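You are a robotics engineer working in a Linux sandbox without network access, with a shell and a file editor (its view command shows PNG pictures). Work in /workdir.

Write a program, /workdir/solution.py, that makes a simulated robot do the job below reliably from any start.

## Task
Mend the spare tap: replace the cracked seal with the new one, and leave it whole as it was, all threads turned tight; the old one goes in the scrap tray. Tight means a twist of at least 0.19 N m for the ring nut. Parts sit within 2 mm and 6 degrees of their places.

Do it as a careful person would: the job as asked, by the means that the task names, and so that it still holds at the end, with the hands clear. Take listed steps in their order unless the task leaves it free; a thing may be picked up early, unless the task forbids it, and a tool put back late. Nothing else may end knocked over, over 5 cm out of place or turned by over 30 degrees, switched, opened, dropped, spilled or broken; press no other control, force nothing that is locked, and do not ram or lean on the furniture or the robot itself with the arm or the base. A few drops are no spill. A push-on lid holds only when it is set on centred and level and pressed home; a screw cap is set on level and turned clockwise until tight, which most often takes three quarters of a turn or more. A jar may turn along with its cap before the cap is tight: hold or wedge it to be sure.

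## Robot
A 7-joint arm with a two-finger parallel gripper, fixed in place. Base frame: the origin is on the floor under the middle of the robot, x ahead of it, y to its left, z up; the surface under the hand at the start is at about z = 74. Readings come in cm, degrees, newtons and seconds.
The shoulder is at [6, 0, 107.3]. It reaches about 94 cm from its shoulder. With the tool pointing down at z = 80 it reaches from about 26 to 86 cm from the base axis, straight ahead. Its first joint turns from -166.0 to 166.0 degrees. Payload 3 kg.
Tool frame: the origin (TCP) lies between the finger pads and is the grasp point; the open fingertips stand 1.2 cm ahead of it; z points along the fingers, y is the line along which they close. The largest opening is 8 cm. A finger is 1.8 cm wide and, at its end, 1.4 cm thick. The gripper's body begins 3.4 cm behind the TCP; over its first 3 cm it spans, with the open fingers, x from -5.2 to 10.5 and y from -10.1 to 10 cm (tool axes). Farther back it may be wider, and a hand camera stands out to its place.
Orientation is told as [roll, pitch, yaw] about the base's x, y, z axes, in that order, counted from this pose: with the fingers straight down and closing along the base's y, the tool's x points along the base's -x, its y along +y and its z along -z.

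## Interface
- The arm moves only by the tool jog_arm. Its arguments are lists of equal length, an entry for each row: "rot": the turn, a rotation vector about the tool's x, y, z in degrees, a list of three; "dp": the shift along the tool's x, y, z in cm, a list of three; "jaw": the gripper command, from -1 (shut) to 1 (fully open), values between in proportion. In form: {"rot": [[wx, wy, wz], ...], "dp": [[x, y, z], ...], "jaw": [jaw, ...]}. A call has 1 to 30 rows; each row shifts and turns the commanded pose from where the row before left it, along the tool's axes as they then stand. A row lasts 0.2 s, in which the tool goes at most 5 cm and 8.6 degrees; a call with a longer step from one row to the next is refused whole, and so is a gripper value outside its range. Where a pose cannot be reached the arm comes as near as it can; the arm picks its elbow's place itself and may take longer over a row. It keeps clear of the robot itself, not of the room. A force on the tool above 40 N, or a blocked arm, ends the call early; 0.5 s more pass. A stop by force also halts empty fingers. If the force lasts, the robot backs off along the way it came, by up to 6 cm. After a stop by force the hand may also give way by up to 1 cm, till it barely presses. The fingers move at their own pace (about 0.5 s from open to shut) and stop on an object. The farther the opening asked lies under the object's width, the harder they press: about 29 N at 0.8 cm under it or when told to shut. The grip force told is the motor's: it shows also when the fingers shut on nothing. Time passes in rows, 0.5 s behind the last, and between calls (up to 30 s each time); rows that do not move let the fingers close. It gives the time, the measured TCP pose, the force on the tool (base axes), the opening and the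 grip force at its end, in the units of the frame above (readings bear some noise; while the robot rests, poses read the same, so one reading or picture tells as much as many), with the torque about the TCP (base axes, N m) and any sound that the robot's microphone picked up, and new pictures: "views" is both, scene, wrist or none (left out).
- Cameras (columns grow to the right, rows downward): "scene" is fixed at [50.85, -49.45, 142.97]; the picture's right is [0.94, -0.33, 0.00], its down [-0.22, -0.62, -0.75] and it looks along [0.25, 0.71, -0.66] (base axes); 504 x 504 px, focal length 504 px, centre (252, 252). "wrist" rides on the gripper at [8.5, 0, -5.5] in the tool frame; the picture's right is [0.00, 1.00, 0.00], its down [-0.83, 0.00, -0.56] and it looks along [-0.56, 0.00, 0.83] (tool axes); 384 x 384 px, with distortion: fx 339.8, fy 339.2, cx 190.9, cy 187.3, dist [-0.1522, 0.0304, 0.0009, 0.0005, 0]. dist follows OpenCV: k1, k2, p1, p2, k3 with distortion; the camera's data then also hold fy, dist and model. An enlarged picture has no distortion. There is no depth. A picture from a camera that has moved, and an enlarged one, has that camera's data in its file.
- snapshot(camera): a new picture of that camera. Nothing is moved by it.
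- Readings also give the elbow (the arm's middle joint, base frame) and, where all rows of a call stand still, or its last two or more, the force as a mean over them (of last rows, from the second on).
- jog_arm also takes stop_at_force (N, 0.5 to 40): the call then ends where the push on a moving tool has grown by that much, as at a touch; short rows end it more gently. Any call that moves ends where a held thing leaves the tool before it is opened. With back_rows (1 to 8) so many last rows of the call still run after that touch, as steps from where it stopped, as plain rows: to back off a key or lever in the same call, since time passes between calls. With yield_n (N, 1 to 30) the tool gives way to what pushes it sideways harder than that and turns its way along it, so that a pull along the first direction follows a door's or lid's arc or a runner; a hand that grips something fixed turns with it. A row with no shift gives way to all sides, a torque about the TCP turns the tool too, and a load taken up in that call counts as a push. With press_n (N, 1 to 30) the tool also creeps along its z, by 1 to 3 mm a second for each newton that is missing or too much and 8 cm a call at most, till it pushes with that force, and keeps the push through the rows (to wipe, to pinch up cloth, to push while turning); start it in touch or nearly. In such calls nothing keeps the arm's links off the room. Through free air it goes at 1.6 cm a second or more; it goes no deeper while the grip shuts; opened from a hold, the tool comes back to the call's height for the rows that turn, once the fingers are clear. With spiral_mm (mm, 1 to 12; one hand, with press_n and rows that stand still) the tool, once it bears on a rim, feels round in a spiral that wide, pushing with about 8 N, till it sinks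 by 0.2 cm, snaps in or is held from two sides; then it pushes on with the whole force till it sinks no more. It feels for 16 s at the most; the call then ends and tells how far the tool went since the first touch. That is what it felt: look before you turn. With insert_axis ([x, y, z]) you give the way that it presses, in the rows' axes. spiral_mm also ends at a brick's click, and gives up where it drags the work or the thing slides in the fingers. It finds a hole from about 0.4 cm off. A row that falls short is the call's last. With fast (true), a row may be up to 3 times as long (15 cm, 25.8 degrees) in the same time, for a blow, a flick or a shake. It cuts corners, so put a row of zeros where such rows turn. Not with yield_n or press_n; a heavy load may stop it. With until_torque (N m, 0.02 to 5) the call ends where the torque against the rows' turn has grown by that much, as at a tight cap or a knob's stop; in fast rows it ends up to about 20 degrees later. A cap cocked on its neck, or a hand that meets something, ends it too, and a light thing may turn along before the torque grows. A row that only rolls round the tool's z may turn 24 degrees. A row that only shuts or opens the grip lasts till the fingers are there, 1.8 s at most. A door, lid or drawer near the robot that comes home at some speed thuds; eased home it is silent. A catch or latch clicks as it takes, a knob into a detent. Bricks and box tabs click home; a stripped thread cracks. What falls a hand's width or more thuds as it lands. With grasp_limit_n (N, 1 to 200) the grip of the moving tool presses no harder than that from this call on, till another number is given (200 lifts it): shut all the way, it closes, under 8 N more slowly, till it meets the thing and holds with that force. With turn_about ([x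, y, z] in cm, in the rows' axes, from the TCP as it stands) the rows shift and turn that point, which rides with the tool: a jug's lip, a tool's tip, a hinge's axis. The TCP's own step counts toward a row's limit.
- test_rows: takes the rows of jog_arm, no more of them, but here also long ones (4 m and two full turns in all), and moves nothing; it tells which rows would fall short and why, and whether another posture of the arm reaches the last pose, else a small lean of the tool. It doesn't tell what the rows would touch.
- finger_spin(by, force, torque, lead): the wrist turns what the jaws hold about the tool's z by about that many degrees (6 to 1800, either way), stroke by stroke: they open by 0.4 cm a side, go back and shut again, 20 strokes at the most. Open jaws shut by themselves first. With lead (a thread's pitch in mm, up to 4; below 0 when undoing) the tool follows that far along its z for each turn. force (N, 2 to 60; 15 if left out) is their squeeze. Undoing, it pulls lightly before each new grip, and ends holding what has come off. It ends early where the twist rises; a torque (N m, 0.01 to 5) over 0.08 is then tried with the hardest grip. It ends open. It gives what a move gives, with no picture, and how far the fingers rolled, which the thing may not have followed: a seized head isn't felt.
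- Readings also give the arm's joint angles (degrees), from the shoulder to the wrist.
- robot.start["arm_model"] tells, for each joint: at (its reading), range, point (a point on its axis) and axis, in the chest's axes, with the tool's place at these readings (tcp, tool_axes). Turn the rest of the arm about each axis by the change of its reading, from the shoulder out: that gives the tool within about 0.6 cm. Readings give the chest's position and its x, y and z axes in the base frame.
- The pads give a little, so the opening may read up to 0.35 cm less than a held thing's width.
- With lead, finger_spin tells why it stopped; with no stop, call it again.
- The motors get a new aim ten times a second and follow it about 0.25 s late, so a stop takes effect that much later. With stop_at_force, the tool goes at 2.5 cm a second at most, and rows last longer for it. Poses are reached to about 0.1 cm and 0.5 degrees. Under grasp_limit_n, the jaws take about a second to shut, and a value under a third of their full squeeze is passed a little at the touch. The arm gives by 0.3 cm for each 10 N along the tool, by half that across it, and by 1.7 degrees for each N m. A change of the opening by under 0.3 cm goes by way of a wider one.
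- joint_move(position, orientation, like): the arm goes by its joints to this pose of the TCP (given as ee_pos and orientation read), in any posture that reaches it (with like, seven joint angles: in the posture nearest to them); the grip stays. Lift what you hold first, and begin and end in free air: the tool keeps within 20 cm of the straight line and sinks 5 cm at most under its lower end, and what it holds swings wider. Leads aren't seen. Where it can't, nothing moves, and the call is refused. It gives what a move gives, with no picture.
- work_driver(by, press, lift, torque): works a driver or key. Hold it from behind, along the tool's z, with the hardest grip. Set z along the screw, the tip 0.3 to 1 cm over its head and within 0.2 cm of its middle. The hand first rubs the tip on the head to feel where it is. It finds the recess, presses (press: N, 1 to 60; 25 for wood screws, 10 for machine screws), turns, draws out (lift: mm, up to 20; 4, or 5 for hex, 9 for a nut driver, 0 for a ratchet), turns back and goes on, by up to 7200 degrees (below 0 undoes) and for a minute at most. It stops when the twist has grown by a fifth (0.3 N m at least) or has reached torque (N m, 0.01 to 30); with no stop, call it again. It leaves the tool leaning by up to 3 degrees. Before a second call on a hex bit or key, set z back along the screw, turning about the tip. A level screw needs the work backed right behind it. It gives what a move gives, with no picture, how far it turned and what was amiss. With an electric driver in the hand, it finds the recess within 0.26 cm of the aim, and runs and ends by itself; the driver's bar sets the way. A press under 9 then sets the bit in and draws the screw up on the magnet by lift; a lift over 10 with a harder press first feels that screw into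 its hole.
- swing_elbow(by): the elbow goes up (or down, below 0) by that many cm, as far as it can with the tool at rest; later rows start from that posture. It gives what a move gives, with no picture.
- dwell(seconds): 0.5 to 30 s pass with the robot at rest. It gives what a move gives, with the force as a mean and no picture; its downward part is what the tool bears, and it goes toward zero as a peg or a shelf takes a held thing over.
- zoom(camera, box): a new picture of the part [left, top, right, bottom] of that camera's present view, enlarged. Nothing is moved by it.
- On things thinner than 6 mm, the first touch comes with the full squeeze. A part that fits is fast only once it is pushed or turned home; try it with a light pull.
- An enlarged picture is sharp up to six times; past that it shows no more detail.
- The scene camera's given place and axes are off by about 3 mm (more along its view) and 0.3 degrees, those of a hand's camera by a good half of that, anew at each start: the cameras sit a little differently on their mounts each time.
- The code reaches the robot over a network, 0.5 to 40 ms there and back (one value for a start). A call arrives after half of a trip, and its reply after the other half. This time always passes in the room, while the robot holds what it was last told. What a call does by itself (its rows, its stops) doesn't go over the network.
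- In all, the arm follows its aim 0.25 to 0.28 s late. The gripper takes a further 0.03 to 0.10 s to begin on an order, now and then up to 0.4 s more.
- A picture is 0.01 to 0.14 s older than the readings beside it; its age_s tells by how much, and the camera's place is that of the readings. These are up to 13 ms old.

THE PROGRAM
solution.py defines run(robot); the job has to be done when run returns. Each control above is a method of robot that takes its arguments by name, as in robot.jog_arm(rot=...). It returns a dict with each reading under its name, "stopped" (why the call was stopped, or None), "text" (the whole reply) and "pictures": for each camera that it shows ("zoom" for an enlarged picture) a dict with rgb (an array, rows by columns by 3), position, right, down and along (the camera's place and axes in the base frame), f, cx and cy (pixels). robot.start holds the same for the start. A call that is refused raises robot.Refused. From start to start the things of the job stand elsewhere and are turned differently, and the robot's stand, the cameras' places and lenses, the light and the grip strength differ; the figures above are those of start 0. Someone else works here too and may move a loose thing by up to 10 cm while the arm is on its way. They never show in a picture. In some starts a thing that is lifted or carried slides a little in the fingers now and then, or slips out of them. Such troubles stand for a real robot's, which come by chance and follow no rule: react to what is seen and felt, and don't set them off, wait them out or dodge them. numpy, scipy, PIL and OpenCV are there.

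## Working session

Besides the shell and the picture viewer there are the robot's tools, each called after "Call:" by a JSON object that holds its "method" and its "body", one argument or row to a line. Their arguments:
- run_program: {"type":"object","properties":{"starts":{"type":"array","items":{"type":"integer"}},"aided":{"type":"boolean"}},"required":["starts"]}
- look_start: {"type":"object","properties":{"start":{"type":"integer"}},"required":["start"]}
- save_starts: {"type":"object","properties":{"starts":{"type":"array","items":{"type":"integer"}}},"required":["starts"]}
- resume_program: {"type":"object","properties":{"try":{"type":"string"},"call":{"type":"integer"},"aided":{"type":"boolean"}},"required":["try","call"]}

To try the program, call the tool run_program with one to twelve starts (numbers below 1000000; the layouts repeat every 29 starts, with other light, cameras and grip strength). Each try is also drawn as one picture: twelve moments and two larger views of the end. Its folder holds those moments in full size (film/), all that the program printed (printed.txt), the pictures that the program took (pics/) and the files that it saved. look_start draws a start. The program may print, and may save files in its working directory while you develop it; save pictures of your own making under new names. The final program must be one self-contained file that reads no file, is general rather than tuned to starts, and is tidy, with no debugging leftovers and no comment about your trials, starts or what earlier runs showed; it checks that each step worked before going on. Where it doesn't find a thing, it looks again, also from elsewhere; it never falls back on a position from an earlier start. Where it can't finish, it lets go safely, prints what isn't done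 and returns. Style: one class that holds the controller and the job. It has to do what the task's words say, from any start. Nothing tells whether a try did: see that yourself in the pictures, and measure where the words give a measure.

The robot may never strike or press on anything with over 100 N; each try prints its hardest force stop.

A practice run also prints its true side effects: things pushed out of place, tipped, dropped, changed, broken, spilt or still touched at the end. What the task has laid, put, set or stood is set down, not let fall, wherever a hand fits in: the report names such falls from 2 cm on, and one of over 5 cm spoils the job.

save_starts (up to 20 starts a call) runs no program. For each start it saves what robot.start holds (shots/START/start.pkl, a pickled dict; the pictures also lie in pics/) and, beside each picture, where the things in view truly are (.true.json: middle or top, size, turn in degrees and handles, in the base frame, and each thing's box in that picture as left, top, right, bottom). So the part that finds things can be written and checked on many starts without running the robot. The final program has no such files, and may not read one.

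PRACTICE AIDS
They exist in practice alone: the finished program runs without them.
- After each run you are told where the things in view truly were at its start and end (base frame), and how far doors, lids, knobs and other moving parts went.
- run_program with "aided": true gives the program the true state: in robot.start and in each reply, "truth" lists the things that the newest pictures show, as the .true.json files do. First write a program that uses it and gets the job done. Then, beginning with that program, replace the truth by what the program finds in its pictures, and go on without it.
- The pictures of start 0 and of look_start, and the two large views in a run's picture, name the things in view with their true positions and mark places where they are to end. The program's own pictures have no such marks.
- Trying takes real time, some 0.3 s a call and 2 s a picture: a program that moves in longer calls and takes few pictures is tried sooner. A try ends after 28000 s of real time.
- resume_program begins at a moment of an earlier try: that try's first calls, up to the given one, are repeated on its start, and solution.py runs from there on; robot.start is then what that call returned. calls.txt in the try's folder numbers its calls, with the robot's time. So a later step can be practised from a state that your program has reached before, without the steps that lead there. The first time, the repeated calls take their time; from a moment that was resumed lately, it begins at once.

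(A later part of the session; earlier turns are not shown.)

View /workdir/runs/092_start6013/film.png

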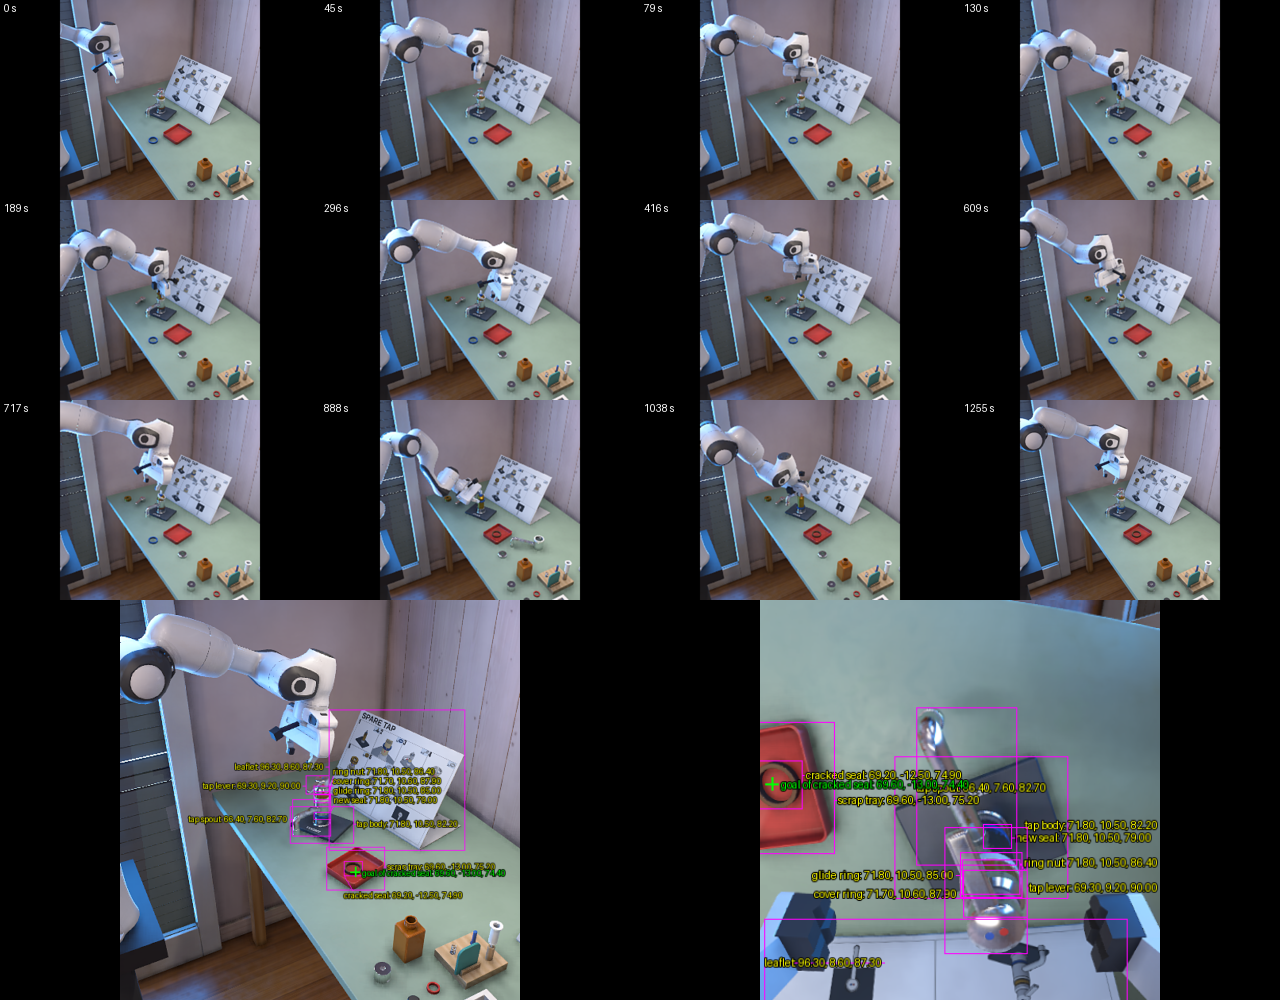

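```bash
cd /workdir && md5sum runs/092_*/solution.py | awk '{print $1}' | sort | uniq -c; grep -n -i -E "tight|torque" solution.py | head -40; sed -n 1880,1955p solution.py
```

```text
     12 934de23784c48c755cf7bc97e3105146
296:TIGHT = 0.19                                    # N m
1736:        """Undoes the nut until it comes away, with the hardest grip only while it may be tight."""
1749:        """Runs the nut down its thread and turns it tight."""
1751:            if not self.turn_nut(self.roll_of_hand() - STROKE[0], 15, until_torque=0.12) and self.tighten_nut():
1754:        raise RuntimeError('the nut does not come tight')
1756:    def tighten_nut(self):
1760:        slack, borne = self.reply['torque'][2], 0
1763:            twist = self.reply['torque'][2] - slack
1764:            borne += twist > 1.25 * TIGHT
1765:            if twist > 2.2 * TIGHT or borne >= 5:
            self.pick_up(name)
            (origin, axes), turned = self.poses['body'], turn('z', azimuth_of(self.held_pose()[1][:, 0]))
            if name == 'nut':
                self.lower_onto_tap(turn('z', self.bearing(origin) + 135), 12.3)
                self.poses[name], self.held = self.held_pose(), None
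                self.screw_on_nut()
                self.take_hold(name)
            else:
                if name == 'cover' and angle_between(turned, axes) > 65:
                    axes = turned       # it is round, and not worth a long swing of the wrist
                self.lower_onto_tap(axes, PARTS[name]['seat'] + 0.3)
                self.press_home(7, 0.4 if name == 'spout' else 0.25)
            self.release(self.opening(name))
        self.check_seated(name)

    def seated(self, name):
        """Whether a part sits in its place. The spout may point a little aside: it is swivelled true at the end."""
        origin, axes = self.poses[name]
        if abs(self.angle_on_tap(axes[:, 0])) > {'lever': 5, 'spout': 12}.get(name, 180):
            return False
        return abs(origin[2] - self.seat(name)[0][2]) < 0.45 and (name != 'spout' or self.dressed)

    def check_seated(self, name):
        if not self.seen_on_tap(name):
            raise RuntimeError(f'the {name} is not seen on the tap')
        if not self.seated(name):
            raise RuntimeError(f'the {name} does not sit as it should')

    def clear_hand(self):
        """Lays down whatever is held and lifts the open hand out of the work."""
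        try:
            if self.held and self.held not in self.lost:
                if np.linalg.norm((self.held_pose()[0] - self.poses['body'][0])[:2]) < 2:
                    self.lift_off()
                self.park()
        except RuntimeError as trouble:
            print(f'While emptying the hand: {trouble}')
        if self.held:
            self.lose(self.held)
            self.poses[self.held], self.held = self.held_pose(), None
            self.feel(at_height(self.p, self.table + hand_depth(self.R, 8) + 0.2), self.R, 4, 0.3)
        self.open(min(8.0, self.width + 2.5))
        with suppress(RuntimeError):
            self.rise(self.table + 24)

    def steps(self):
        steps = [('find the tap', self.find_tap), ('look the table over', self.plan_room)]
        steps += [(f'take off the {name}', partial(self.take_off, name)) for name in ('lever', 'cover', 'nut', 'spout')]
        steps += [('put the old seal in the tray', self.scrap_old_seal), ('fit the new seal', self.fit_new_seal)]
        steps += [(f'put back the {name}', partial(self.put_on, name)) for name in ('spout', 'nut', 'cover', 'lever')]
        return steps + [('see that the spout points to the front', partial(self.swivel, 0))]

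    def work(self):
        steps = self.steps()
        for index, (words, step) in enumerate(steps):
            for attempt in range(ATTEMPTS):
                try:
                    if attempt and index > 1:
                        self.inspect_tap()
                    step()
                    if self.swivelled:
                        self.swivel(0)
                        self.swivelled = False
                    break
                except (RuntimeError, ValueError, self.robot.Refused) as trouble:
                    print(f'Trying to {words}: {trouble}')
                    self.clear_hand()
            else:
                print('Not done: ' + '; '.join(words for words, _ in steps[index:]))
                return
        self.clear_hand()
        print('The tap is whole again with its new seal, and the old seal lies in the tray.')


def run(robot):
    TapMender(robot).work()
```

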